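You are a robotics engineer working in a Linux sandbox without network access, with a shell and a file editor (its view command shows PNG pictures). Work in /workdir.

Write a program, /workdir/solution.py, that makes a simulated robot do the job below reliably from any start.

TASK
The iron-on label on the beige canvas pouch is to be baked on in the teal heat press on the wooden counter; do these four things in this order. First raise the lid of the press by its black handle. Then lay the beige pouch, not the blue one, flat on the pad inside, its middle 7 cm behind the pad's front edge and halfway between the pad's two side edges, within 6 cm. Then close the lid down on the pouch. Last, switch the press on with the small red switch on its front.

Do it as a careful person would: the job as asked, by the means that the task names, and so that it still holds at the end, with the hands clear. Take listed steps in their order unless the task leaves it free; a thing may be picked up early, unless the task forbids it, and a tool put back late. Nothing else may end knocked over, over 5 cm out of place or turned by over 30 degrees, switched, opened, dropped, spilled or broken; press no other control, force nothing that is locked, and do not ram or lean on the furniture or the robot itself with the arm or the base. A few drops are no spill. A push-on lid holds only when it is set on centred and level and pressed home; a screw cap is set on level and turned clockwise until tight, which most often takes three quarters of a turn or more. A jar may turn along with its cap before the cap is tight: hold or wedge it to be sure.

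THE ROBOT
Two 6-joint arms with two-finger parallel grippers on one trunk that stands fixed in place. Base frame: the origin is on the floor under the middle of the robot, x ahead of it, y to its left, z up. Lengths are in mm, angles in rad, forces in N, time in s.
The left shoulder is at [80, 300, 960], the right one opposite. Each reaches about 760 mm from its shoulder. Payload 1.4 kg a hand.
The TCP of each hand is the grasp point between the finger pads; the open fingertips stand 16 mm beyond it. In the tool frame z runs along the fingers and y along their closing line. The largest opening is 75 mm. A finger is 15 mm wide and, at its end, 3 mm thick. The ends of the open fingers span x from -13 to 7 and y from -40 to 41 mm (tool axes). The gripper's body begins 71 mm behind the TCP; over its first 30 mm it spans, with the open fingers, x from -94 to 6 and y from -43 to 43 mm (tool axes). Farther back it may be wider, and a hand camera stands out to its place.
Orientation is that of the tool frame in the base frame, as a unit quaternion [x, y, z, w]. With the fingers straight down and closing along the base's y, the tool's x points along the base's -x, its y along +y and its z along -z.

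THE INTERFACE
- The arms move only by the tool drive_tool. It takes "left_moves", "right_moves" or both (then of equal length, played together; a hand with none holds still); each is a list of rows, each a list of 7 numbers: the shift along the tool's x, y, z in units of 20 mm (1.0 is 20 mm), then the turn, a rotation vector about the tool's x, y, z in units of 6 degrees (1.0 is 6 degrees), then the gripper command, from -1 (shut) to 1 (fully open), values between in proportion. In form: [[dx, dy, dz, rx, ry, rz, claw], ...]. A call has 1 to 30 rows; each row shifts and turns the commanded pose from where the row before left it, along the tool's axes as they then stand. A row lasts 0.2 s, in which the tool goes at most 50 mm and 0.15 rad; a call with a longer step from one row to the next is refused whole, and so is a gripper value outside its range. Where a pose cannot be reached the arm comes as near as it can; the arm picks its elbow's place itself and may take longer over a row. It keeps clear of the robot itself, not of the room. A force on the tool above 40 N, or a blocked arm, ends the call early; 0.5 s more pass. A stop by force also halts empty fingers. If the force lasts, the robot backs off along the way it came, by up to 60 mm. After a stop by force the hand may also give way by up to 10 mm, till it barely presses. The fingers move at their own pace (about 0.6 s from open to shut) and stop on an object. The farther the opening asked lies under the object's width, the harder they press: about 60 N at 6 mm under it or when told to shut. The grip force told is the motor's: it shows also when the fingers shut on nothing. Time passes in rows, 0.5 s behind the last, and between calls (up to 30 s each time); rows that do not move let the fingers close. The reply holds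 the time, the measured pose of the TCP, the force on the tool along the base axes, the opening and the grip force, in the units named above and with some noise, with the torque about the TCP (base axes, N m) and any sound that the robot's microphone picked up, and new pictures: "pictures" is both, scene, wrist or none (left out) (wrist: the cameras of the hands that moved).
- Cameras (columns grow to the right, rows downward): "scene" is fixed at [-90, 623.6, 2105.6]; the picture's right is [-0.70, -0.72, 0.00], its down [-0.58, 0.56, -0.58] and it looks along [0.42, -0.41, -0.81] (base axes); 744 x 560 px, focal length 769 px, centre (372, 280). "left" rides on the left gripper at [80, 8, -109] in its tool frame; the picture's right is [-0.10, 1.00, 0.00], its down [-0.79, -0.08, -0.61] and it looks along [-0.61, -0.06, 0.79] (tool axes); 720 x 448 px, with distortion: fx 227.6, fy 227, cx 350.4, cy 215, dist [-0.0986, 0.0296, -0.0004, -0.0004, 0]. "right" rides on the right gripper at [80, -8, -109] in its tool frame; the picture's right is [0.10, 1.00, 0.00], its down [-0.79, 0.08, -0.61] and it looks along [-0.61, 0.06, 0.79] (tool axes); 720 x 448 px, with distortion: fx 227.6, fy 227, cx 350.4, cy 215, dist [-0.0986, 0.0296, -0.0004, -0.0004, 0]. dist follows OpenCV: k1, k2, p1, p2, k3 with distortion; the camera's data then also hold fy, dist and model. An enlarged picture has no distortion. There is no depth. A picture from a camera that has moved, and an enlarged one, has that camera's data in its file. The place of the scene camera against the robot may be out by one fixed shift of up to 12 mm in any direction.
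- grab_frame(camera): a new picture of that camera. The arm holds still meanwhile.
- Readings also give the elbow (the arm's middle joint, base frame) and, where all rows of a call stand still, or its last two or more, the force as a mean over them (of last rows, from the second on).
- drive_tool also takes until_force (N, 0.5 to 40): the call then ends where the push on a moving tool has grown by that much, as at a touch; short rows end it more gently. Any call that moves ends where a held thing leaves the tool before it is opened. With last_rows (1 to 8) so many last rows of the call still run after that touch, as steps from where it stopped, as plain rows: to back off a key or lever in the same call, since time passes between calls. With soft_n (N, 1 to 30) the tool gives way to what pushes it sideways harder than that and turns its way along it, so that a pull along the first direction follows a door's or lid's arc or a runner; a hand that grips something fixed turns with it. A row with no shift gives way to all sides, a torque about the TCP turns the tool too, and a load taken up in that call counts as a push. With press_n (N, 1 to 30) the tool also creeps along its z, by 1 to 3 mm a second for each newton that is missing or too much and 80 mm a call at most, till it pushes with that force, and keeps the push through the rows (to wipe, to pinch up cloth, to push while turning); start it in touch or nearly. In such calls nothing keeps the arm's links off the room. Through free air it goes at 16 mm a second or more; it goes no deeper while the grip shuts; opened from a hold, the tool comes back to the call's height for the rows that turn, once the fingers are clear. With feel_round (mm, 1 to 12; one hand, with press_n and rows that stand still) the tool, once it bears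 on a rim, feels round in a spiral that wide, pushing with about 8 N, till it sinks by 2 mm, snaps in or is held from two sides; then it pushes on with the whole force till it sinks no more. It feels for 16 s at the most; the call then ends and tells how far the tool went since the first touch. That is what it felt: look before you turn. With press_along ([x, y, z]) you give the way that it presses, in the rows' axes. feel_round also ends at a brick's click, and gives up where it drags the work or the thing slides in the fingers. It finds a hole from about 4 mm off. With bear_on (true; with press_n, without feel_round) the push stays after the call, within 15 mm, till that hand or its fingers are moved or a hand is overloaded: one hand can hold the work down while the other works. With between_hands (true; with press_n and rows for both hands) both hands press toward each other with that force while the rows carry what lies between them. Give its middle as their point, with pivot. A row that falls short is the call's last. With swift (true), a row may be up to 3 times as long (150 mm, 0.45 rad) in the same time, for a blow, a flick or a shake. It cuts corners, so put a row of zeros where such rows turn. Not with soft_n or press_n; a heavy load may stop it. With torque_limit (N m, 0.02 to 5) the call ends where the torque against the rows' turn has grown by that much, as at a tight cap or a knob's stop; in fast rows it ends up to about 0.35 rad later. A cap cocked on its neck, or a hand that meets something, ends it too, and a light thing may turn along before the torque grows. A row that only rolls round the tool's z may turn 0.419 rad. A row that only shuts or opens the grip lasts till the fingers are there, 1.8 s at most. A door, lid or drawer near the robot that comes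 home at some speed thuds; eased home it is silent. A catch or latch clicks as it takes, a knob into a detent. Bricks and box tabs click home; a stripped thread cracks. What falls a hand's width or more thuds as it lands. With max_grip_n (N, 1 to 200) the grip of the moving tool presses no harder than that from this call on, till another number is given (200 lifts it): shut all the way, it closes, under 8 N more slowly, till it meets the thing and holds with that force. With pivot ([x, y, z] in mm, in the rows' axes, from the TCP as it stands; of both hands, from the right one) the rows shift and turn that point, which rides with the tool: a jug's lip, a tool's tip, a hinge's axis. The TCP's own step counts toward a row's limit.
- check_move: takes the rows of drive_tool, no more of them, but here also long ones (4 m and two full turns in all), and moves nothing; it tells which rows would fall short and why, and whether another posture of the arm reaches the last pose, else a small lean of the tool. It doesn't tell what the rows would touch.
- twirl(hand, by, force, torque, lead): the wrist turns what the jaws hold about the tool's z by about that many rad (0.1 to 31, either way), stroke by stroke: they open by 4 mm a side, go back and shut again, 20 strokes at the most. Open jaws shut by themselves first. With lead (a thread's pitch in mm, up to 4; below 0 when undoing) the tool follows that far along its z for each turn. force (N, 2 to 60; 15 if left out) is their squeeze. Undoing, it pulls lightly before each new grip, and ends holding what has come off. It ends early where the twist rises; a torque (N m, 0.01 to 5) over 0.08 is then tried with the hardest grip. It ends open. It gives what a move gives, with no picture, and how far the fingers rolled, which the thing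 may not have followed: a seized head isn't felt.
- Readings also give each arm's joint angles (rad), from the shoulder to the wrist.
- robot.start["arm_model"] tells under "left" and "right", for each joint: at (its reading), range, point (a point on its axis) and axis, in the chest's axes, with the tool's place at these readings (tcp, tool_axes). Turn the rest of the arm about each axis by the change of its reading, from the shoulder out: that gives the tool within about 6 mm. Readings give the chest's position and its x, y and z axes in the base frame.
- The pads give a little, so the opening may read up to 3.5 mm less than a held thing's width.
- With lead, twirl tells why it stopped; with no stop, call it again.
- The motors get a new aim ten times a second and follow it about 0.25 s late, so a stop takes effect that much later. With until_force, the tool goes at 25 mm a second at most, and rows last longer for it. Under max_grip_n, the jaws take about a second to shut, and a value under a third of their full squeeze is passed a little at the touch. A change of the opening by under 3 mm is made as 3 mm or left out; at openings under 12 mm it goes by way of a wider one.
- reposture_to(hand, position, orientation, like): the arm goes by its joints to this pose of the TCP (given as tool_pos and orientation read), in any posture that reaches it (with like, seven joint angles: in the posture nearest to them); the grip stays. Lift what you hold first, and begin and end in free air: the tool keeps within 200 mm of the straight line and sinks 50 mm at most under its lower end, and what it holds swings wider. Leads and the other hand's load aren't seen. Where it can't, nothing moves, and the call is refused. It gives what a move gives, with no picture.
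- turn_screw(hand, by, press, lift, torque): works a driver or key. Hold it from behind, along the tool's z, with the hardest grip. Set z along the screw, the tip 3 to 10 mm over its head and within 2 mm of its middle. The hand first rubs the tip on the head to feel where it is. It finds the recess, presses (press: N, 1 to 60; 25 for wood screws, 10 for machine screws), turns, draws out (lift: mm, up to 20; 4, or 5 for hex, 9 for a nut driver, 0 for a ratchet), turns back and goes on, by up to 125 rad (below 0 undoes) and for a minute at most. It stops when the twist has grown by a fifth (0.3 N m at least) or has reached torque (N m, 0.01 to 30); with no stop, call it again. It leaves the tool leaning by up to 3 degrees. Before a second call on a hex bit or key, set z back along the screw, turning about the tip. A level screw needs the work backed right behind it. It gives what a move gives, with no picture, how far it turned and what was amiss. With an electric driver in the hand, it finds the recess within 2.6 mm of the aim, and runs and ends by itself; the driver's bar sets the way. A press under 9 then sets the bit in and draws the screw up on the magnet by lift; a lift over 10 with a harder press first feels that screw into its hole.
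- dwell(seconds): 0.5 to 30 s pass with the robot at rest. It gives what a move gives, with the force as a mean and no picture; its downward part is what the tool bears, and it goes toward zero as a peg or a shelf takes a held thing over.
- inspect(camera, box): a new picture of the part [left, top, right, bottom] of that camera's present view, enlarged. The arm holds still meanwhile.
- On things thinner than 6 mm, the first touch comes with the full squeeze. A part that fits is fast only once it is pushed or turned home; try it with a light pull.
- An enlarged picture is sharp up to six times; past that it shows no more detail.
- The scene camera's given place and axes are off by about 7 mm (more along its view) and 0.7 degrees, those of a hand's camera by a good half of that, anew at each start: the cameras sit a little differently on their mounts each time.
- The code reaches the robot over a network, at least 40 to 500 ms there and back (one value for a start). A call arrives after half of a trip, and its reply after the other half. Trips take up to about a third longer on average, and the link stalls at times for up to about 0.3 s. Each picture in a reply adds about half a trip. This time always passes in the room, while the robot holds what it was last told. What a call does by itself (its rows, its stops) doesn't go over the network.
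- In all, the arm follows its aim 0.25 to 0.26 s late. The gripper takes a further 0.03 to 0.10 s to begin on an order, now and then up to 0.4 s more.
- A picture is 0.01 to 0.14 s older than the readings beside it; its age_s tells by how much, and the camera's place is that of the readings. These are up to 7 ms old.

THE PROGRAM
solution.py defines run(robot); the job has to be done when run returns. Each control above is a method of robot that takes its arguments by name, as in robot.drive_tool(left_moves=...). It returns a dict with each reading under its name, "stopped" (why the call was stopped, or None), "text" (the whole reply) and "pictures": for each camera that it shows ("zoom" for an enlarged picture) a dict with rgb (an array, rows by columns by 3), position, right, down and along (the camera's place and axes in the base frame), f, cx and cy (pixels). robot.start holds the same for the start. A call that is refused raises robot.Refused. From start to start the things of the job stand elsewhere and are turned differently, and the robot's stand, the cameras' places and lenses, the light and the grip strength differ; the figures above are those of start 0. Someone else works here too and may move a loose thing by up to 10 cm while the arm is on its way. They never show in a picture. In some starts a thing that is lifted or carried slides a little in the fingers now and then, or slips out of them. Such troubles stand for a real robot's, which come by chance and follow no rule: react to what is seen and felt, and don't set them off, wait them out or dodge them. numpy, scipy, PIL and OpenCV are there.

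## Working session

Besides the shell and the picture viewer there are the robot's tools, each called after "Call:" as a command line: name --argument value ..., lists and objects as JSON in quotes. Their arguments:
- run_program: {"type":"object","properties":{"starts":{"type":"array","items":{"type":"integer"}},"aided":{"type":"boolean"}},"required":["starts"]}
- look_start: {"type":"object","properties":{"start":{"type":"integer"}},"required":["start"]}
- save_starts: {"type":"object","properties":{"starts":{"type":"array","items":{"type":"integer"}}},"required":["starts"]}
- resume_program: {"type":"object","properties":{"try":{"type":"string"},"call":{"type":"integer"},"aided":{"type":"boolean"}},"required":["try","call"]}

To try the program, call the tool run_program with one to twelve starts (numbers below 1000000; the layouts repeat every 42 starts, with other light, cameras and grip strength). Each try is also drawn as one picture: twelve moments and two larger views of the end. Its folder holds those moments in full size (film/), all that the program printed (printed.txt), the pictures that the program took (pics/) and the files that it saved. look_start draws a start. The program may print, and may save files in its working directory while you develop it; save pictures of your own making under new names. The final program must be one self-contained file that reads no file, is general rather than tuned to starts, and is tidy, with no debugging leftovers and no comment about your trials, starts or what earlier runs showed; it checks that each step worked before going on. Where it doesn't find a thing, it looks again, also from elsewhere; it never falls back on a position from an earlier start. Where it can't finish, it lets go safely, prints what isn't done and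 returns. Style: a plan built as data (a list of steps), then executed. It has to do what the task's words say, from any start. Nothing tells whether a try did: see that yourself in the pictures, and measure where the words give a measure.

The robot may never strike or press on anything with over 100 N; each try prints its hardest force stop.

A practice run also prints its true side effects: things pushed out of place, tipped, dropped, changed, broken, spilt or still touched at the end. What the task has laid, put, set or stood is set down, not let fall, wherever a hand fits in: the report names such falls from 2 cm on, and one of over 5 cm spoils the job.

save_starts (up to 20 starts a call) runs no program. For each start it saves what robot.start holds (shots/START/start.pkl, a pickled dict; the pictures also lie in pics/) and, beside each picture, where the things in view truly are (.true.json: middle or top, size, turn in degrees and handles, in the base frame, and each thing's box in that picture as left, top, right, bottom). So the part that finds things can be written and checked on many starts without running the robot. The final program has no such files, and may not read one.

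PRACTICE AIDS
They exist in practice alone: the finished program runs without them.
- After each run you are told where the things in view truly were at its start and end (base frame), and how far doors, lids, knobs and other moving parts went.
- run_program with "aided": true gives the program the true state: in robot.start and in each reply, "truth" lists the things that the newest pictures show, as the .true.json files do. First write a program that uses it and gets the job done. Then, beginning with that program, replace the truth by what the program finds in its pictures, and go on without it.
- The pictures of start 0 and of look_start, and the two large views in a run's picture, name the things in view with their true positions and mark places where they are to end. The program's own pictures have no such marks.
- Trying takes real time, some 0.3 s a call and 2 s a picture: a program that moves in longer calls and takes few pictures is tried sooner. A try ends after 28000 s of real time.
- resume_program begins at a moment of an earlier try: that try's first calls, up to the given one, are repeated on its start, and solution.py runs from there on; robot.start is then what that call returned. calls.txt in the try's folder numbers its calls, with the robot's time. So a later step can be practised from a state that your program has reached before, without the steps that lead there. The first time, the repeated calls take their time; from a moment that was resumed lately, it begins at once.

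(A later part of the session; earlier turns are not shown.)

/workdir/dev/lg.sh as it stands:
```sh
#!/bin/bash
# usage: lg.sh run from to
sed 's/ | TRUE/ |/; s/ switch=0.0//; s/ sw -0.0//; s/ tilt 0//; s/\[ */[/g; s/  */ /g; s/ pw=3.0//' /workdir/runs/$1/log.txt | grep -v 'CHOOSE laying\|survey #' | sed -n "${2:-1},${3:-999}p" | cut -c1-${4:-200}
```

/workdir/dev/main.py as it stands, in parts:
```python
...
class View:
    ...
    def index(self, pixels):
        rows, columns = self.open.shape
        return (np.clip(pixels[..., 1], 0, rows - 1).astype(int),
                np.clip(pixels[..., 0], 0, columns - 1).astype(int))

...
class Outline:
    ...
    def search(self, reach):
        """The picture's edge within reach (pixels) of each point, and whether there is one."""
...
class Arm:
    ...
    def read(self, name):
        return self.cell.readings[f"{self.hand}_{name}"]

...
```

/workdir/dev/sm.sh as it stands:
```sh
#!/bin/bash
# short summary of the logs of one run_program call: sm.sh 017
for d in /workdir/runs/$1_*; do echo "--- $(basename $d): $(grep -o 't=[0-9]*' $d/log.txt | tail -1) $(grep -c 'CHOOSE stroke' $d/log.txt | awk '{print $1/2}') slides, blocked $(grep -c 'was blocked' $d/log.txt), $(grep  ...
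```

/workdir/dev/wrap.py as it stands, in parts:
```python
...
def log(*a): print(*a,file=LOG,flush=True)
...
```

Call:
run_program --starts '[43,44,45,46,47,48,49,51,52,53,54,64]' --aided true

```text
start 43: the program ran to its end; ended at 245 s after 102 calls; force stops 0; side effects: none; picture: runs/029_start43/film.png
truly, at the start (base frame, mm): heat press lid middle [706.0, 250.0, 957.0], turned to -0.0 degrees (shut 0.0, open 55.0); canvas pouch middle [624.0, -34.0, 853.0], turned -179.0 degrees; heat press power switch middle [539.0, 130.0, 874.0], turned to -0.0 degrees (shut 0.0, open 40.0); heat press heat dial middle [540.0, 200.0, 882.0], turned to 0.0 degrees (shut 0.0, open 180.0); creased cotton square middle [680.0, -410.0, 865.0], its own corners [[552.0, -285.0, 867.0], [551.0, -533.0, 864.0], [809.0, -532.0, 865.0], [810.0, -285.0, 864.0]], 99% lying open; wool pressing mat middle [680.0, -410.0, 856.0], turned -90.0 degrees; tumble dryer start button middle [504.0, 515.0, 760.0], slid to -0.0 (shut 0.0, open 2.0); tumble dryer power button middle [504.0, 620.0, 760.0], slid to -0.0 (shut 0.0, open 2.0); mug middle [650.0, 570.0, 897.0], turned -90.0 degrees
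truly, at the end (base frame, mm): heat press lid middle [706.0, 250.0, 958.0], turned to 0.2 degrees (shut 0.0, open 55.0); canvas pouch middle [637.0, 248.0, 928.0], turned -149.0 degrees; heat press power switch middle [539.0, 130.0, 882.0], turned to 40.0 degrees (shut 0.0, open 40.0)
truly, parts that move: heat press lid turns from 0 (shut) to 55 (open) degrees: -0 at the start, -0 to 51.5 on the way, 0.2 at the end; heat press power switch turns from 0 (shut) to 40 (open) degrees: -0 at the start, -0 to 40 on the way, 40 at the end; heat press heat dial turns from 0 (shut) to 180 (open) degrees: 0 at the start, 0 to 0 on the way, 0 at the end; tumble dryer start button slides from 0 (shut) to 2 (open) mm: -0 at the start, -0 to -0 on the way, -0 at the end; tumble dryer power button slides from 0 (shut) to 2 (open) mm: -0 at the start, -0 to -0 on the way, -0 at the end; pressing bench top left drawer slides from 0 (shut) to 353 (open) mm: 0 at the start, 0 to 0 on the way, 0 at the end; kettle switch turns from 0 (shut) to 14 (open) degrees: 0 at the start, 0 to 0 on the way, 0 at the end; tumble dryer program dial turns from 0 (shut) to 315 (open) degrees: -0 at the start, -0 to -0 on the way, -0 at the end
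all steps are done

start 44: the program ran to its end; ended at 231 s after 100 calls; force stops 0; side effects: none; picture: runs/029_start44/film.png
truly, at the start (base frame, mm): heat press lid middle [706.0, 200.0, 957.0], turned to -0.0 degrees (shut 0.0, open 55.0); canvas pouch middle [578.0, -93.0, 853.0], turned 169.0 degrees; heat press power switch middle [539.0, 80.0, 874.0], turned to -0.0 degrees (shut 0.0, open 40.0); heat press heat dial middle [540.0, 150.0, 882.0], turned to 0.0 degrees (shut 0.0, open 180.0); tumble dryer start button middle [504.0, 465.0, 760.0], slid to -0.0 (shut 0.0, open 2.0); creased cotton square middle [680.0, -460.0, 865.0], its own corners [[552.0, -335.0, 867.0], [551.0, -583.0, 864.0], [809.0, -582.0, 865.0], [810.0, -335.0, 864.0]], 99% lying open; wool pressing mat middle [680.0, -460.0, 856.0], turned -90.0 degrees; tumble dryer power button middle [504.0, 570.0, 760.0], slid to -0.0 (shut 0.0, open 2.0); mug middle [650.0, 520.0, 897.0], turned -90.0 degrees
truly, at the end (base frame, mm): heat press lid middle [706.0, 200.0, 958.0], turned to 0.2 degrees (shut 0.0, open 55.0); canvas pouch middle [629.0, 202.0, 928.0], turned -167.0 degrees; heat press power switch middle [539.0, 80.0, 882.0], turned to 40.0 degrees (shut 0.0, open 40.0); tumble dryer program dial middle [496.0, 725.0, 776.0], turned to -0.0 degrees (shut 0.0, open 315.0); mug middle [650.0, 520.0, 897.0], turned -90.0 degrees
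truly, parts that move: heat press lid turns from 0 (shut) to 55 (open) degrees: -0 at the start, -0 to 52.3 on the way, 0.2 at the end; heat press power switch turns from 0 (shut) to 40 (open) degrees: -0 at the start, -0 to 40 on the way, 40 at the end; heat press heat dial turns from 0 (shut) to 180 (open) degrees: 0 at the start, 0 to 0 on the way, 0 at the end; tumble dryer start button slides from 0 (shut) to 2 (open) mm: -0 at the start, -0 to -0 on the way, -0 at the end; tumble dryer power button slides from 0 (shut) to 2 (open) mm: -0 at the start, -0 to -0 on the way, -0 at the end; pressing bench top left drawer slides from 0 (shut) to 353 (open) mm: 0 at the start, 0 to 0 on the way, 0 at the end; tumble dryer program dial turns from 0 (shut) to 315 (open) degrees: -0 at the start, -0 to -0 on the way, -0 at the end; kettle switch turns from 0 (shut) to 14 (open) degrees: 0 at the start, 0 to 0 on the way, 0 at the end
all steps are done

start 45: the program ran to its end; ended at 233 s after 113 calls; force stops 0; side effects: none; picture: runs/029_start45/film.png
truly, at the start (base frame, mm): heat press lid middle [706.0, 300.0, 957.0], turned to -0.0 degrees (shut 0.0, open 55.0); canvas pouch middle [584.0, -6.0, 853.0], turned -84.0 degrees; heat press power switch middle [539.0, 180.0, 874.0], turned to -0.0 degrees (shut 0.0, open 40.0); heat press heat dial middle [540.0, 250.0, 882.0], turned to 0.0 degrees (shut 0.0, open 180.0); creased cotton square middle [680.0, -360.0, 865.0], its own corners [[552.0, -235.0, 867.0], [551.0, -483.0, 864.0], [809.0, -482.0, 865.0], [810.0, -235.0, 864.0]], 99% lying open; wool pressing mat middle [680.0, -360.0, 856.0], turned -90.0 degrees; tumble dryer start button middle [504.0, 565.0, 760.0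], slid to -0.0 (shut 0.0, open 2.0); tumble dryer power button middle [504.0, 670.0, 760.0], slid to -0.0 (shut 0.0, open 2.0)
truly, at the end (base frame, mm): heat press lid middle [706.0, 300.0, 958.0], turned to 0.3 degrees (shut 0.0, open 55.0); canvas pouch middle [653.0, 301.0, 928.0], turned -22.0 degrees; heat press power switch middle [539.0, 180.0, 882.0], turned to 40.0 degrees (shut 0.0, open 40.0)
truly, parts that move: heat press lid turns from 0 (shut) to 55 (open) degrees: -0 at the start, -0 to 51.6 on the way, 0.3 at the end; heat press power switch turns from 0 (shut) to 40 (open) degrees: -0 at the start, -0 to 40 on the way, 40 at the end; heat press heat dial turns from 0 (shut) to 180 (open) degrees: 0 at the start, 0 to 0 on the way, 0 at the end; tumble dryer start button slides from 0 (shut) to 2 (open) mm: -0 at the start, -0 to -0 on the way, -0 at the end; tumble dryer power button slides from 0 (shut) to 2 (open) mm: -0 at the start, -0 to -0 on the way, -0 at the end; pressing bench top left drawer slides from 0 (shut) to 353 (open) mm: 0 at the start, 0 to 0 on the way, 0 at the end; kettle switch turns from 0 (shut) to 14 (open) degrees: 0 at the start, 0 to 0 on the way, 0 at the end
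all steps are done

start 46: the program ran to its end; ended at 233 s after 114 calls; force stops 0; side effects: none; picture: runs/029_start46/film.png
truly, at the start (base frame, mm): heat press lid middle [706.0, 200.0, 957.0], turned to -0.0 degrees (shut 0.0, open 55.0); canvas pouch middle [638.0, -95.0, 853.0], turned 81.0 degrees; heat press power switch middle [539.0, 80.0, 874.0], turned to -0.0 degrees (shut 0.0, open 40.0); heat press heat dial middle [540.0, 150.0, 882.0], turned to 0.0 degrees (shut 0.0, open 180.0); tumble dryer start button middle [504.0, 465.0, 760.0], slid to -0.0 (shut 0.0, open 2.0); creased cotton square middle [680.0, -460.0, 865.0], its own corners [[552.0, -335.0, 867.0], [551.0, -583.0, 864.0], [809.0, -582.0, 865.0], [810.0, -335.0, 864.0]], 99% lying open; wool pressing mat middle [680.0, -460.0, 856.0], turned -90.0 degrees; tumble dryer power button middle [504.0, 570.0, 760.0], slid to -0.0 (shut 0.0, open 2.0); mug middle [650.0, 520.0, 897.0], turned -90.0 degrees
truly, at the end (base frame, mm): heat press lid middle [706.0, 200.0, 958.0], turned to 0.3 degrees (shut 0.0, open 55.0); canvas pouch middle [654.0, 197.0, 928.0], turned 106.0 degrees; heat press power switch middle [539.0, 80.0, 882.0], turned to 40.0 degrees (shut 0.0, open 40.0); tumble dryer power button middle [504.0, 570.0, 760.0], slid to -0.0 (shut 0.0, open 2.0); tumble dryer program dial middle [496.0, 725.0, 776.0], turned to -0.0 degrees (shut 0.0, open 315.0)
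truly, parts that move: heat press lid turns from 0 (shut) to 55 (open) degrees: -0 at the start, -0 to 51.6 on the way, 0.3 at the end; heat press power switch turns from 0 (shut) to 40 (open) degrees: -0 at the start, -0 to 40 on the way, 40 at the end; heat press heat dial turns from 0 (shut) to 180 (open) degrees: 0 at the start, 0 to 0 on the way, 0 at the end; tumble dryer start button slides from 0 (shut) to 2 (open) mm: -0 at the start, -0 to -0 on the way, -0 at the end; tumble dryer power button slides from 0 (shut) to 2 (open) mm: -0 at the start, -0 to -0 on the way, -0 at the end; pressing bench top left drawer slides from 0 (shut) to 353 (open) mm: 0 at the start, 0 to 0 on the way, 0 at the end; kettle switch turns from 0 (shut) to 14 (open) degrees: 0 at the start, 0 to 0 on the way, 0 at the end; tumble dryer program dial turns from 0 (shut) to 315 (open) degrees: -0 at the start, -0 to -0 on the way, -0 at the end
all steps are done

start 47: the program ran to its end; ended at 280 s after 122 calls; force stops 0; side effects: none; picture: runs/029_start47/film.png
truly, at the start (base frame, mm): heat press lid middle [706.0, 200.0, 957.0], turned to -0.0 degrees (shut 0.0, open 55.0); canvas pouch middle [587.0, -100.0, 853.0], turned -108.0 degrees; heat press power switch middle [539.0, 80.0, 874.0], turned to -0.0 degrees (shut 0.0, open 40.0); heat press heat dial middle [540.0, 150.0, 882.0], turned to 0.0 degrees (shut 0.0, open 180.0); tumble dryer start button middle [504.0, 465.0, 760.0], slid to -0.0 (shut 0.0, open 2.0); creased cotton square middle [680.0, -460.0, 865.0], its own corners [[552.0, -335.0, 867.0], [551.0, -583.0, 864.0], [809.0, -582.0, 865.0], [810.0, -335.0, 864.0]], 99% lying open; wool pressing mat middle [680.0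, -460.0, 856.0], turned -90.0 degrees; tumble dryer power button middle [504.0, 570.0, 760.0], slid to -0.0 (shut 0.0, open 2.0); mug middle [650.0, 520.0, 897.0], turned -90.0 degrees
truly, at the end (base frame, mm): heat press lid middle [706.0, 200.0, 958.0], turned to 0.3 degrees (shut 0.0, open 55.0); canvas pouch middle [654.0, 197.0, 928.0], turned -83.0 degrees; heat press power switch middle [539.0, 80.0, 882.0], turned to 40.0 degrees (shut 0.0, open 40.0); tumble dryer program dial middle [496.0, 725.0, 776.0], turned to -0.0 degrees (shut 0.0, open 315.0)
truly, parts that move: heat press lid turns from 0 (shut) to 55 (open) degrees: -0 at the start, -0 to 51.2 on the way, 0.3 at the end; heat press power switch turns from 0 (shut) to 40 (open) degrees: -0 at the start, -0 to 40 on the way, 40 at the end; heat press heat dial turns from 0 (shut) to 180 (open) degrees: 0 at the start, 0 to 0 on the way, 0 at the end; tumble dryer start button slides from 0 (shut) to 2 (open) mm: -0 at the start, -0 to -0 on the way, -0 at the end; tumble dryer power button slides from 0 (shut) to 2 (open) mm: -0 at the start, -0 to -0 on the way, -0 at the end; pressing bench top left drawer slides from 0 (shut) to 353 (open) mm: 0 at the start, 0 to 0 on the way, 0 at the end; kettle switch turns from 0 (shut) to 14 (open) degrees: 0 at the start, 0 to 0 on the way, 0 at the end; tumble dryer program dial turns from 0 (shut) to 315 (open) degrees: -0 at the start, -0 to -0 on the way, -0 at the end
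all steps are done

start 48: the program ran to its end; ended at 246 s after 123 calls; force stops 0; side effects: none; picture: runs/029_start48/film.png
truly, at the start (base frame, mm): heat press lid middle [706.0, 200.0, 957.0], turned to -0.0 degrees (shut 0.0, open 55.0); canvas pouch middle [660.0, -93.0, 853.0], turned 75.0 degrees; heat press power switch middle [539.0, 80.0, 874.0], turned to -0.0 degrees (shut 0.0, open 40.0); heat press heat dial middle [540.0, 150.0, 882.0], turned to 0.0 degrees (shut 0.0, open 180.0); tumble dryer start button middle [504.0, 465.0, 760.0], slid to -0.0 (shut 0.0, open 2.0); creased cotton square middle [680.0, -460.0, 865.0], its own corners [[552.0, -335.0, 867.0], [551.0, -583.0, 864.0], [809.0, -582.0, 865.0], [810.0, -335.0, 864.0]], 99% lying open; wool pressing mat middle [680.0, -460.0, 856.0], turned -90.0 degrees; tumble dryer power button middle [504.0, 570.0, 760.0], slid to -0.0 (shut 0.0, open 2.0); mug middle [650.0, 520.0, 897.0], turned -90.0 degrees
truly, at the end (base frame, mm): heat press lid middle [706.0, 200.0, 958.0], turned to 0.2 degrees (shut 0.0, open 55.0); canvas pouch middle [652.0, 198.0, 928.0], turned 100.0 degrees; heat press power switch middle [539.0, 80.0, 882.0], turned to 40.0 degrees (shut 0.0, open 40.0); tumble dryer program dial middle [496.0, 725.0, 776.0], turned to -0.0 degrees (shut 0.0, open 315.0); mug middle [650.0, 520.0, 897.0], turned -90.0 degrees
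truly, parts that move: heat press lid turns from 0 (shut) to 55 (open) degrees: -0 at the start, -0 to 51.2 on the way, 0.2 at the end; heat press power switch turns from 0 (shut) to 40 (open) degrees: -0 at the start, -0 to 40 on the way, 40 at the end; heat press heat dial turns from 0 (shut) to 180 (open) degrees: 0 at the start, 0 to 0 on the way, 0 at the end; tumble dryer start button slides from 0 (shut) to 2 (open) mm: -0 at the start, -0 to -0 on the way, -0 at the end; tumble dryer power button slides from 0 (shut) to 2 (open) mm: -0 at the start, -0 to -0 on the way, -0 at the end; pressing bench top left drawer slides from 0 (shut) to 353 (open) mm: 0 at the start, 0 to 0 on the way, 0 at the end; kettle switch turns from 0 (shut) to 14 (open) degrees: 0 at the start, 0 to 0 on the way, 0 at the end; tumble dryer program dial turns from 0 (shut) to 315 (open) degrees: -0 at the start, -0 to -0 on the way, -0 at the end
all steps are done

start 49: the program ran to its end; ended at 242 s after 118 calls; force stops 0; side effects: none; picture: runs/029_start49/film.png
truly, at the start (base frame, mm): heat press lid middle [706.0, 150.0, 957.0], turned to -0.0 degrees (shut 0.0, open 55.0); canvas pouch middle [547.0, -140.0, 853.0], turned -105.0 degrees; heat press power switch middle [539.0, 30.0, 874.0], turned to -0.0 degrees (shut 0.0, open 40.0); tumble dryer start button middle [504.0, 415.0, 760.0], slid to -0.0 (shut 0.0, open 2.0); heat press heat dial middle [540.0, 100.0, 882.0], turned to 0.0 degrees (shut 0.0, open 180.0); tumble dryer power button middle [504.0, 520.0, 760.0], slid to -0.0 (shut 0.0, open 2.0); mug middle [650.0, 470.0, 897.0], turned -90.0 degrees; creased cotton square middle [680.0, -510.0, 865.0], its own corners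 [[552.0, -385.0, 867.0], [551.0, -633.0, 864.0], [809.0, -632.0, 865.0], [810.0, -385.0, 864.0]], 99% lying open; wool pressing mat middle [680.0, -510.0, 856.0], turned -90.0 degrees; heat press middle [755.0, 150.0, 910.0], turned -90.0 degrees; tumble dryer program dial middle [496.0, 675.0, 776.0], turned to -0.0 degrees (shut 0.0, open 315.0); kettle switch middle [803.0, 483.0, 888.0], turned to 0.0 degrees (shut 0.0, open 14.0)
truly, at the end (base frame, mm): heat press lid middle [706.0, 150.0, 958.0], turned to 0.3 degrees (shut 0.0, open 55.0); canvas pouch middle [654.0, 148.0, 928.0], turned -91.0 degrees; heat press power switch middle [539.0, 30.0, 882.0], turned to 40.0 degrees (shut 0.0, open 40.0); tumble dryer program dial middle [496.0, 675.0, 776.0], turned to -0.0 degrees (shut 0.0, open 315.0)
truly, parts that move: heat press lid turns from 0 (shut) to 55 (open) degrees: -0 at the start, -0 to 50.6 on the way, 0.3 at the end; heat press power switch turns from 0 (shut) to 40 (open) degrees: -0 at the start, -0 to 40 on the way, 40 at the end; tumble dryer start button slides from 0 (shut) to 2 (open) mm: -0 at the start, -0 to -0 on the way, -0 at the end; heat press heat dial turns from 0 (shut) to 180 (open) degrees: 0 at the start, 0 to 0 on the way, 0 at the end; tumble dryer power button slides from 0 (shut) to 2 (open) mm: -0 at the start, -0 to -0 on the way, -0 at the end; tumble dryer program dial turns from 0 (shut) to 315 (open) degrees: -0 at the start, -0 to -0 on the way, -0 at the end; kettle switch turns from 0 (shut) to 14 (open) degrees: 0 at the start, 0 to 0 on the way, 0 at the end; pressing bench top left drawer slides from 0 (shut) to 353 (open) mm: 0 at the start, 0 to 0 on the way, 0 at the end
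all steps are done

start 51: the program ran to its end; ended at 225 s after 113 calls; force stops 0; side effects: none; picture: runs/029_start51/film.png
truly, at the start (base frame, mm): heat press lid middle [706.0, 200.0, 957.0], turned to -0.0 degrees (shut 0.0, open 55.0); canvas pouch middle [624.0, -116.0, 853.0], turned 88.0 degrees; heat press power switch middle [539.0, 80.0, 874.0], turned to -0.0 degrees (shut 0.0, open 40.0); heat press heat dial middle [540.0, 150.0, 882.0], turned to 0.0 degrees (shut 0.0, open 180.0); tumble dryer start button middle [504.0, 465.0, 760.0], slid to -0.0 (shut 0.0, open 2.0); creased cotton square middle [680.0, -460.0, 865.0], its own corners [[552.0, -335.0, 867.0], [551.0, -583.0, 864.0], [809.0, -582.0, 865.0], [810.0, -335.0, 864.0]], 99% lying open; wool pressing mat middle [680.0, -460.0, 856.0], turned -90.0 degrees; tumble dryer power button middle [504.0, 570.0, 760.0], slid to -0.0 (shut 0.0, open 2.0); mug middle [650.0, 520.0, 897.0], turned -90.0 degrees
truly, at the end (base frame, mm): heat press lid middle [706.0, 200.0, 958.0], turned to 0.3 degrees (shut 0.0, open 55.0); canvas pouch middle [652.0, 199.0, 928.0], turned 124.0 degrees; heat press power switch middle [539.0, 80.0, 882.0], turned to 40.0 degrees (shut 0.0, open 40.0); tumble dryer program dial middle [496.0, 725.0, 776.0], turned to -0.0 degrees (shut 0.0, open 315.0); mug middle [650.0, 520.0, 897.0], turned -90.0 degrees
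truly, parts that move: heat press lid turns from 0 (shut) to 55 (open) degrees: -0 at the start, -0 to 51.2 on the way, 0.3 at the end; heat press power switch turns from 0 (shut) to 40 (open) degrees: -0 at the start, -0 to 40 on the way, 40 at the end; heat press heat dial turns from 0 (shut) to 180 (open) degrees: 0 at the start, 0 to 0 on the way, 0 at the end; tumble dryer start button slides from 0 (shut) to 2 (open) mm: -0 at the start, -0 to -0 on the way, -0 at the end; tumble dryer power button slides from 0 (shut) to 2 (open) mm: -0 at the start, -0 to -0 on the way, -0 at the end; pressing bench top left drawer slides from 0 (shut) to 353 (open) mm: 0 at the start, 0 to 0 on the way, 0 at the end; tumble dryer program dial turns from 0 (shut) to 315 (open) degrees: -0 at the start, -0 to -0 on the way, -0 at the end; kettle switch turns from 0 (shut) to 14 (open) degrees: 0 at the start, 0 to 0 on the way, 0 at the end
all steps are done

start 52: the program ran to its end; ended at 227 s after 110 calls; force stops 0; side effects: none; picture: runs/029_start52/film.png
truly, at the start (base frame, mm): heat press lid middle [706.0, 150.0, 957.0], turned to -0.0 degrees (shut 0.0, open 55.0); canvas pouch middle [590.0, -159.0, 853.0], turned -18.0 degrees; heat press power switch middle [539.0, 30.0, 874.0], turned to -0.0 degrees (shut 0.0, open 40.0); tumble dryer start button middle [504.0, 415.0, 760.0], slid to -0.0 (shut 0.0, open 2.0); heat press heat dial middle [540.0, 100.0, 882.0], turned to 0.0 degrees (shut 0.0, open 180.0); tumble dryer power button middle [504.0, 520.0, 760.0], slid to -0.0 (shut 0.0, open 2.0); mug middle [650.0, 470.0, 897.0], turned -90.0 degrees; creased cotton square middle [680.0, -510.0, 865.0], its own corners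 [[552.0, -385.0, 867.0], [551.0, -633.0, 864.0], [809.0, -632.0, 865.0], [810.0, -385.0, 864.0]], 99% lying open; wool pressing mat middle [680.0, -510.0, 856.0], turned -90.0 degrees; heat press middle [755.0, 150.0, 910.0], turned -90.0 degrees; tumble dryer program dial middle [496.0, 675.0, 776.0], turned to -0.0 degrees (shut 0.0, open 315.0); kettle switch middle [803.0, 483.0, 888.0], turned to 0.0 degrees (shut 0.0, open 14.0)
truly, at the end (base frame, mm): heat press lid middle [706.0, 150.0, 958.0], turned to 0.3 degrees (shut 0.0, open 55.0); canvas pouch middle [635.0, 153.0, 928.0], turned -4.0 degrees; heat press power switch middle [539.0, 30.0, 882.0], turned to 40.0 degrees (shut 0.0, open 40.0); tumble dryer start button middle [504.0, 415.0, 760.0], slid to -0.0 (shut 0.0, open 2.0); mug middle [650.0, 470.0, 897.0], turned -90.0 degrees
truly, parts that move: heat press lid turns from 0 (shut) to 55 (open) degrees: -0 at the start, -0 to 51.8 on the way, 0.3 at the end; heat press power switch turns from 0 (shut) to 40 (open) degrees: -0 at the start, -0 to 40 on the way, 40 at the end; tumble dryer start button slides from 0 (shut) to 2 (open) mm: -0 at the start, -0 to -0 on the way, -0 at the end; heat press heat dial turns from 0 (shut) to 180 (open) degrees: 0 at the start, 0 to 0 on the way, 0 at the end; tumble dryer power button slides from 0 (shut) to 2 (open) mm: -0 at the start, -0 to -0 on the way, -0 at the end; tumble dryer program dial turns from 0 (shut) to 315 (open) degrees: -0 at the start, -0 to -0 on the way, -0 at the end; kettle switch turns from 0 (shut) to 14 (open) degrees: 0 at the start, 0 to 0 on the way, 0 at the end; pressing bench top left drawer slides from 0 (shut) to 353 (open) mm: 0 at the start, 0 to 0 on the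 way, 0 at the end
all steps are done

start 53: the program ran to its end; ended at 225 s after 103 calls; force stops 0; side effects: none; picture: runs/029_start53/film.png
truly, at the start (base frame, mm): heat press lid middle [706.0, 200.0, 957.0], turned to -0.0 degrees (shut 0.0, open 55.0); canvas pouch middle [621.0, -115.0, 853.0], turned -4.0 degrees; heat press power switch middle [539.0, 80.0, 874.0], turned to -0.0 degrees (shut 0.0, open 40.0); heat press heat dial middle [540.0, 150.0, 882.0], turned to 0.0 degrees (shut 0.0, open 180.0); tumble dryer start button middle [504.0, 465.0, 760.0], slid to -0.0 (shut 0.0, open 2.0); creased cotton square middle [680.0, -460.0, 865.0], its own corners [[552.0, -335.0, 867.0], [551.0, -583.0, 864.0], [809.0, -582.0, 865.0], [810.0, -335.0, 864.0]], 99% lying open; wool pressing mat middle [680.0, -460.0, 856.0], turned -90.0 degrees; tumble dryer power button middle [504.0, 570.0, 760.0], slid to -0.0 (shut 0.0, open 2.0); mug middle [650.0, 520.0, 897.0], turned -90.0 degrees
truly, at the end (base frame, mm): heat press lid middle [706.0, 200.0, 958.0], turned to 0.2 degrees (shut 0.0, open 55.0); canvas pouch middle [625.0, 202.0, 928.0], turned 17.0 degrees; heat press power switch middle [539.0, 80.0, 882.0], turned to 40.0 degrees (shut 0.0, open 40.0)
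truly, parts that move: heat press lid turns from 0 (shut) to 55 (open) degrees: -0 at the start, -0 to 51.2 on the way, 0.2 at the end; heat press power switch turns from 0 (shut) to 40 (open) degrees: -0 at the start, -0 to 40 on the way, 40 at the end; heat press heat dial turns from 0 (shut) to 180 (open) degrees: 0 at the start, 0 to 0 on the way, 0 at the end; tumble dryer start button slides from 0 (shut) to 2 (open) mm: -0 at the start, -0 to -0 on the way, -0 at the end; tumble dryer power button slides from 0 (shut) to 2 (open) mm: -0 at the start, -0 to -0 on the way, -0 at the end; kettle switch turns from 0 (shut) to 14 (open) degrees: 0 at the start, 0 to 0 on the way, 0 at the end; pressing bench top left drawer slides from 0 (shut) to 353 (open) mm: 0 at the start, 0 to 0 on the way, 0 at the end; tumble dryer program dial turns from 0 (shut) to 315 (open) degrees: -0 at the start, -0 to -0 on the way, -0 at the end
all steps are done

start 54: the program ran to its end; ended at 254 s after 112 calls; force stops 0; side effects: none; picture: runs/029_start54/film.png
truly, at the start (base frame, mm): heat press lid middle [706.0, 200.0, 957.0], turned to -0.0 degrees (shut 0.0, open 55.0); canvas pouch middle [601.0, -87.0, 853.0], turned -82.0 degrees; heat press power switch middle [539.0, 80.0, 874.0], turned to -0.0 degrees (shut 0.0, open 40.0); heat press heat dial middle [540.0, 150.0, 882.0], turned to 0.0 degrees (shut 0.0, open 180.0); tumble dryer start button middle [504.0, 465.0, 760.0], slid to -0.0 (shut 0.0, open 2.0); tumble dryer power button middle [504.0, 570.0, 760.0], slid to -0.0 (shut 0.0, open 2.0); creased cotton square middle [680.0, -460.0, 865.0], its own corners [[552.0, -335.0, 867.0], [551.0, -583.0, 864.0], [809.0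, -582.0, 865.0], [810.0, -335.0, 864.0]], 99% lying open; wool pressing mat middle [680.0, -460.0, 856.0], turned -90.0 degrees; mug middle [650.0, 520.0, 897.0], turned -90.0 degrees; heat press middle [755.0, 200.0, 910.0], turned -90.0 degrees; tumble dryer program dial middle [496.0, 725.0, 776.0], turned to -0.0 degrees (shut 0.0, open 315.0)
truly, at the end (base frame, mm): heat press lid middle [706.0, 200.0, 958.0], turned to 0.3 degrees (shut 0.0, open 55.0); canvas pouch middle [629.0, 203.0, 928.0], turned -51.0 degrees; heat press power switch middle [539.0, 80.0, 882.0], turned to 40.0 degrees (shut 0.0, open 40.0)
truly, parts that move: heat press lid turns from 0 (shut) to 55 (open) degrees: -0 at the start, -0 to 51 on the way, 0.3 at the end; heat press power switch turns from 0 (shut) to 40 (open) degrees: -0 at the start, -0 to 40 on the way, 40 at the end; heat press heat dial turns from 0 (shut) to 180 (open) degrees: 0 at the start, 0 to 0 on the way, 0 at the end; tumble dryer start button slides from 0 (shut) to 2 (open) mm: -0 at the start, -0 to -0 on the way, -0 at the end; tumble dryer power button slides from 0 (shut) to 2 (open) mm: -0 at the start, -0 to -0 on the way, -0 at the end; tumble dryer program dial turns from 0 (shut) to 315 (open) degrees: -0 at the start, -0 to -0 on the way, -0 at the end; pressing bench top left drawer slides from 0 (shut) to 353 (open) mm: 0 at the start, 0 to 0 on the way, 0 at the end; kettle switch turns from 0 (shut) to 14 (open) degrees: 0 at the start, 0 to 0 on the way, 0 at the end
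lay the beige pouch on the pad: the pouch has been moved; looking again
all steps are done

start 64: the program ran to its end; ended at 230 s after 111 calls; force stops 0; side effects: none; picture: runs/029_start64/film.png
truly, at the start (base frame, mm): heat press lid middle [676.0, -323.0, 957.0], turned to -0.0 degrees (shut 0.0, open 55.0); canvas pouch middle [383.0, -448.0, 853.0], turned 152.0 degrees; heat press power switch middle [473.0, -289.0, 874.0], turned to -0.0 degrees (shut 0.0, open 40.0); heat press heat dial middle [523.0, -241.0, 882.0], turned to 0.0 degrees (shut 0.0, open 180.0); pressing bench top left drawer middle [610.0, -440.0, 650.0], slid to 0.0 (shut 0.0, open 353.0); heat press middle [711.0, -357.0, 910.0], turned -135.0 degrees
truly, at the end (base frame, mm): heat press lid middle [676.0, -322.0, 958.0], turned to 0.3 degrees (shut 0.0, open 55.0); canvas pouch middle [620.0, -271.0, 928.0], turned 179.0 degrees; heat press pad top [672.0, -318.0, 925.0], turned -135.0 degrees; heat press power switch middle [473.0, -289.0, 882.0], turned to 40.0 degrees (shut 0.0, open 40.0); creased cotton square middle [191.0, -771.0, 865.0], its own corners [[188.0, -592.0, 867.0], [13.0, -767.0, 864.0], [196.0, -949.0, 865.0], [371.0, -774.0, 864.0]], 99% lying open; wool pressing mat middle [191.0, -771.0, 856.0], turned -135.0 degrees
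truly, parts that move: heat press lid turns from 0 (shut) to 55 (open) degrees: -0 at the start, -0 to 51.4 on the way, 0.3 at the end; heat press power switch turns from 0 (shut) to 40 (open) degrees: -0 at the start, -0 to 40 on the way, 40 at the end; heat press heat dial turns from 0 (shut) to 180 (open) degrees: 0 at the start, 0 to 0 on the way, 0 at the end; pressing bench top left drawer slides from 0 (shut) to 353 (open) mm: 0 at the start, 0 to 0 on the way, 0 at the end; kettle switch turns from 0 (shut) to 14 (open) degrees: 0 at the start, 0 to 0 on the way, 0 at the end
lay the beige pouch on the pad: the pouch has been moved; looking again
all steps are done
```

```bash
cd /workdir/dev && ./sm.sh 029 | grep -v '^---' ; python - <<'EOF'
import glob,re,numpy as np
for f in sorted(glob.glob('/workdir/runs/02[89]_*/log.txt')):
    L=open(f).read().split('\n'); g=[k for k,l in enumerate(L) if 'grip/carry' in l][-1]
    r=[k for k,l in enumerate(L) if 'grip/let_go' in l and k>g][0]
    P=lambda l:(lambda m:'%s t%s'%(np.array(m.group(1).split(),float).round().astype(int),m.group(2)) if m else '-')(re.search(r'pouch \[(.*?)\] yaw \d+ tilt (\d+)',l))
    lk=[l for l in L[g:r] if l.startswith('LOOK')][0]; pre=[l for l in L[:g] if l.startswith('LOOK')][-1]
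    tl=max(int(m) for l in L[L.index(pre):g-1] for m in re.findall(r'tilt (\d+)',l) or ['0'])
    print(f[14:25],'tilt in',tl,'grip',P(L[g]),'above',P(lk),re.search(r'd \[(.*?)\]',lk).group(1).split()[:3],re.search(r'good \S+',lk).group(0),'down',P(L[r-1]),'open',P(L[r]),'after',P(L[r+1]))
EOF
```

```text
     #103 ["left hand out of reach, approached as far as the arm can: row 1 (row 1: the arm can't take that pose from this posture; short by 0.0 mm and 0.087 rad)"]
     #86 ["left hand out of reach, approached as far as the arm can: row 1 (row 1: the arm can't take that pose from this posture; short by 0.0 mm and 0.087 rad)"]
     #87 ['left hand out of reach, approached as far as the arm can: row 6 (row 6: joint 4 at its end (1 is at the shoulder); short by 14.0 mm and 0.017 rad)']
!!! lay the beige pouch on the pad: the pouch has been moved; looking again
!!! lay the beige pouch on the pad: the pouch has been moved; looking again
028_start3/ tilt in 0 grip [ -25 -294    8] t4 above [ 58  -1 103] t2 ['-7.6', '-1.8', '-6.6'] good 100/121 down [69  0 78] t0 open [69  0 78] t0 after [69  0 78] t0
028_start32 tilt in 3 grip [ -17 -317   18] t8 above [ 58   2 113] t2 ['-4.9', '1.9', '-12.'] good 112/150 down [63 -1 78] t0 open [63 -1 78] t0 after [63 -1 78] t0
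028_start33 tilt in 1 grip [ -19 -283   13] t7 above [70  6 95] t4 ['-0.4', '-8.5', '3.8'] good 95/154 down [72 14 82] t2 open [72 14 78] t0 after [72 14 78] t0
028_start38 tilt in 5 grip [ -18 -283   20] t9 above [ 75   2 113] t2 ['-1.1', '1.5', '-6.9'] good 112/129 down [75  1 79] t1 open [75  1 78] t0 after [75  1 78] t0
028_start41 tilt in 0 grip [ -21 -334   10] t3 above [ 73  -3 131] t4 ['2.9', '-1.7', '3.4'] good 134/164 down [72  0 85] t4 open [71 -1 78] t0 after [71 -1 78] t0
028_start8/ tilt in 0 grip [ -28 -291    8] t4 above [ 91  -5 119] t3 ['0.2', '4.9', '-6.7'] good 127/146 down [91 -3 78] t0 open [91 -3 78] t0 after [91 -3 78] t0
029_start43 tilt in 0 grip [ -16 -272    9] t4 above [ 89  -4 111] t1 ['0.7', '-0.5', '-5.8'] good 60/88 down [87 -2 77] t0 open [87 -2 78] t0 after [87 -2 78] t0
029_start44 tilt in 0 grip [ -16 -312   11] t5 above [ 83  -3 115] t1 ['2.8', '-2.5', '-6.6'] good 138/170 down [79  2 79] t1 open [79  2 78] t0 after [79  2 78] t0
029_start45 tilt in 0 grip [ -24 -292    7] t4 above [ 67  -4 106] t2 ['-1.', '-2.7', '-7.1'] good 93/123 down [70 -2 79] t1 open [70 -2 78] t0 after [70 -2 78] t0
029_start46 tilt in 0 grip [ -33 -270   12] t4 above [ 62  -2 115] t2 ['-0.6', '-0.6', '-6.5'] good 125/150 down [62  0 81] t0 open [62  0 78] t0 after [62  0 78] t0
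029_start47 tilt in 0 grip [ -26 -302   13] t5 above [ 68  -1 120] t2 ['3.2', '-0.2', '-7.5'] good 153/200 down [63  0 84] t0 open [63  0 78] t0 after [63  0 78] t0
029_start48 tilt in 1 grip [ -24 -320   12] t7 above [ 63   2 110] t1 ['1.', '-1.4', '-8.'] good 150/181 down [64  3 78] t1 open [64  3 78] t0 after [64  3 78] t0
029_start49 tilt in 1 grip [ -34 -276   16] t9 above [ 66   5 121] t1 ['-2.6', '2.9', '-7.'] good 112/180 down [70 -2 81] t1 open [70 -2 78] t0 after [70 -2 78] t0
029_start51 tilt in 0 grip [ -36 -338    8] t4 above [ 69   0 110] t2 ['-1.4', '-4.7', '-7.2'] good 81/111 down [67  8 78] t1 open [67  8 78] t0 after [67  8 78] t0
029_start52 tilt in 1 grip [ -14 -268   14] t7 above [ 81   5 108] t2 ['-1.2', '1.', '-7.2'] good 132/166 down [85  3 77] t0 open [85  3 78] t0 after [85  3 78] t0
029_start53 tilt in 0 grip [ -21 -323   13] t5 above [ 70  -3 133] t5 ['-3.6', '-5.', '0.8'] good 147/175 down [75  2 85] t5 open [75  2 78] t0 after [75  2 78] t0
029_start54 tilt in 0 grip [ -25 -345    9] t4 above [ 73   1 127] t5 ['-4.9', '-1.3', '2.5'] good 128/151 down [79  4 84] t5 open [79  3 78] t0 after [79  3 78] t0
029_start64 tilt in 0 grip [ -27 -271   12] t4 above [ 83  -8 121] t2 ['1.4', '-1.1', '-1.1'] good 114/134 down [81 -4 79] t1 open [80 -3 78] t0 after [80 -3 78] t0
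```

View /workdir/runs/029_start45/film.png

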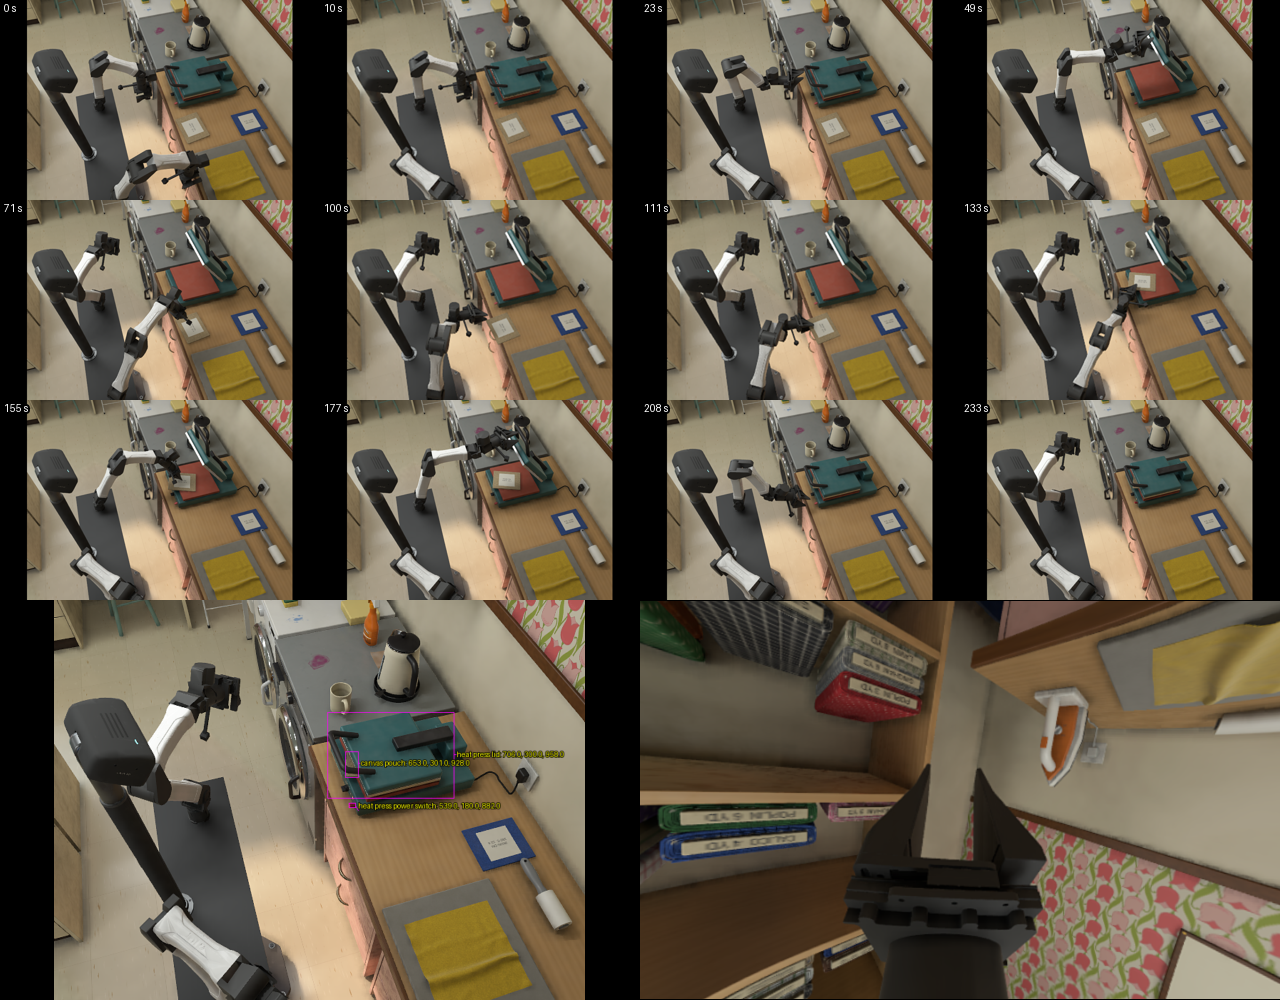

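```bash
cd /workdir/dev && for r in 028_start32 028_start38; do n=$(./lg.sh $r | grep -n 'grip/carry' | tail -1 | cut -d: -f1); ./lg.sh $r $((n-11)) $n 260 | sed 's/ lead \[[^]]*\]//; s/ lid [0-9.]* pouch//'; grep -o 'tilt [0-9]*' ../runs/$r/log.txt | uniq -c | tr '\n' ' '; echo; done; grep -B3 -A3 'joint 4 at its end' ../runs/029_*/log.txt | cut -c1-200 | sed 's/.*log.txt//; s/  */ /g'
```

```text
LOOK #43 right d [0.2 -3.7 -3.8 -3.7 0.7 0.1] tot [0.2 -3.7 -3.8] [-3.7 0.7 0.1] good 152/169 label 40/40 lid=50.9 pu=-10.1 pv=-320.5 pyaw=50.4 | [-20. -318. 3.] yaw 49
CHOOSE pinch 6.97 (right -1 0 8 -15) base 6.96 margin 0.36 cpu 0.2
 #44 r t=97 foll/reach p [-160.1 -334.4 102.1] err [-1.5 1.1 -2.9] [0.1 0.1 0.1] w 40.0 F [1. 1. 3.] m 0.35 | [-20. -318. 3.] yaw 49
LOOK #46 right d [-0. -0.7 -0. -0.1 0. 0. ] tot [0.2 -4.6 -3.6] [-3.8 0.7 0.1] good 140/165 label 38/38 lid=50.8 pu=-9.8 pv=-319.7 pyaw=50.2 | [-20. -318. 3.] yaw 49
 #47 r t=101 foll/reach p [-158.7 -334.1 10.6] err [-0.2 0.6 -1.2] [-0. 0. -0.1] w 40.0 F [-2. -2. 4.] m 0.32 | [-20. -318. 3.] yaw 49
 #48 r t=103 foll/reach p [-97.6 -332.8 1.6] err [-1.7 1.9 -1.4] [0.1 0. 0.1] w 40.0 F [-4. -3. 5.] m 0.32 | [-20. -318. 3.] yaw 49
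 #49 r t=104 foll/reach p [-97.1 -335.4 -0.4] err [-1.2 -0.7 -3.4] [-0.5 0.5 0.1] w 40.0 F [0. 3. -4.] m 0.33 | [-20. -318. 3.] yaw 49
 #50 r t=105 foll/reach p [-93.9 -334.8 4.6] err [2.1 -0.1 1.6] [0. -0.1 -0.2] w 40.0 F [0. -1. -2.] m 0.32 | [-20. -318. 3.] yaw 49
 #51 r t=106 foll/reach p [-97.4 -333.5 3.9] err [-1.5 1.2 0.9] [0.7 -0.2 -0.2] w 40.0 F [2. 1. -2.] m 0.32 | [-20. -318. 3.] yaw 49
 #52 r t=108 foll/reach p [-97.4 -335.9 27.7] err [-1.5 -1.2 -3.6] [-0.1 0.3 0.1] w 40.0 F [2. 2. -4.] m 0.39 | [-20. -318. 7.] yaw 49 tilt 3
 #53 r t=109 foll/reach p [-96.6 -335.2 31.2] err [-0.6 -0.5 -0.1] [-0.2 0.1 -0.2] w 40.0 F [0. -0. -3.] m 0.40 | [-19. -317. 9.] yaw 49 tilt 4
 #54 r t=110 grip/carry_ p [-96.5 -335.2 31.6] err [0. 0. 0.] [0. 0. 0.] w 4.0 F [0. 1. 0.] m 0.40 | [-17. -317. 18.] yaw 49 tilt 8
     45 tilt 0       1 tilt 3       1 tilt 4       1 tilt 8       1 tilt 9       5 tilt 2       1 tilt 0       1 tilt 1      65 tilt 0 
CHOOSE pinch 5.73 (right -1 0 8 0) base 5.56 margin 0.28 cpu 0.3
 #51 r t=119 foll/reach p [-169.4 -284.1 106.3] err [-0.5 0.3 0.8] [0.1 0.4 0.3] w 40.2 F [1. 1. 4.] m 0.49 | [-21. -283. 3.] yaw 35
LOOK #53 right d [-0.1 0.4 -0.5 0.1 -0.1 -0.2] tot [-10.2 -0.8 9.4] [-0.8 -1.9 -1.2] good 139/163 label 40/40 lid=51.7 pu=-19.4 pv=-283.3 pyaw=34.6 | [-21. -283. 3.] yaw 35
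 #54 r t=124 foll/reach p [-170.5 -283.6 10.6] err [-1.2 -0.3 -2.7] [-0.2 0.2 -0.1] w 40.2 F [-0. -2. 3.] m 0.18 | [-21. -283. 3.] yaw 35
 #55 r t=125 foll/reach p [-168.4 -282.2 17.3] err [0.9 1.1 3.9] [0.7 -0.2 0. ] w 40.2 F [-0. -0. -3.] m 0.18 | [-21. -283. 3.] yaw 35
 #56 r t=126 foll/reach p [-171.3 -282.8 13.9] err [-2. 0.4 0.5] [-0.2 -0.1 0.5] w 40.2 F [2. 1. 1.] m 0.16 | [-21. -283. 3.] yaw 35
 #57 r t=129 foll/reach p [-97.4 -282.4 1.3] err [-1.7 0.9 -1.7] [-0.5 0.5 0.2] w 40.2 F [-3. -2. 4.] m 0.24 | [-21. -283. 3.] yaw 35
 #58 r t=130 foll/reach p [-96.4 -283.8 0.6] err [-0.7 -0.6 -2.4] [-0.4 0.5 -0.1] w 40.2 F [-1. 0. 2.] m 0.23 | [-21. -283. 3.] yaw 35
 #59 r t=131 foll/reach p [-95.2 -283.8 3.5] err [0.6 -0.5 0.5] [-0. -0. -0.2] w 40.2 F [-0. -1. -1.] m 0.22 | [-21. -283. 3.] yaw 35
 #60 r t=132 foll/reach p [-98. -283.2 28.7] err [-2.3 0. -1.4] [-0.6 0.5 0.6] w 40.2 F [3. 2. -6.] m 0.32 | [-21. -283. 10.] yaw 35 tilt 5
 #61 r t=133 foll/reach p [-96.3 -284.4 28.7] err [-0.5 -1.2 -1.5] [0. 0.3 0. ] w 40.2 F [-3. -1. 2.] m 0.31 | [-20. -283. 10.] yaw 35 tilt 4
 #62 r t=135 grip/carry_ p [-95.9 -284.3 28.4] err [0. 0. 0.] [0. 0. 0.] w 3.9 F [-2. -1. 2.] m 0.31 | [-18. -283. 20.] yaw 35 tilt 9
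     52 tilt 0       1 tilt 5       1 tilt 4       1 tilt 9       1 tilt 10       5 tilt 2       3 tilt 1      40 tilt 0 
- #85 l t=184 push/swing_ p [-22.3 -6.2 163.6] err [ 0.3 -0.1 4.5] [ 0.3 -1. -0.3] w 19.6 F [ 5. -0. 6.] lead [0.5 1.5 1.1 1.9 1.4 1.7] m 0.27 | TRUE lid 0.2 sw -0.0 p
- #86 ["left hand out of reach, approached as far as the arm can: row 1 (row 1: the arm can't take that pose from this posture; short by 0.0 mm and 0.087 rad)"]
- #86 l t=186 grip/let_go p [-21.5 -5.1 165.5] err [0. 0. 0.] [0. 0. 0.] w 55.5 F [-0. -0. 0.] lead [0.7 1.6 1.2 1.9 1.6 2. ] m 0.27 | TRUE lid 0.2 sw -0.0 pouch [85. 3
: #87 ['left hand out of reach, approached as far as the arm can: row 6 (row 6: joint 4 at its end (1 is at the shoulder); short by 14.0 mm and 0.017 rad)']
- #87 l t=187 let_/swing_ p [-86.8 12. 161.6] err [ 7.2 -2.4 -3.9] [-0.4 -3.7 -0.9] w 55.5 F [ 2. 0. -2.] lead [ 1.7 -8.3 1.6 10.3 2.8 1.3] m 0.01 | TRUE lid 0.2 sw 
- survey #88 False lid=0.2 pu=85.1 pv=2.3 pyaw=-3.7 switch=0.0 pw=78.0 | TRUE lid 0.2 sw -0.0 pouch [85. 3. 78.] yaw 176 tilt 0
-LOOK #89 left d [ 0.5 3.1 -2.9 -0. -0.3 0.3] tot [ 6.4 -8.2 -17. ] [ 0.9 2.4 -0.8] good 123/177 label 0/0 lid=-0.1 switch=0.0 | TRUE lid 0.2 sw -0.0 pouch [85. 3. 7
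```

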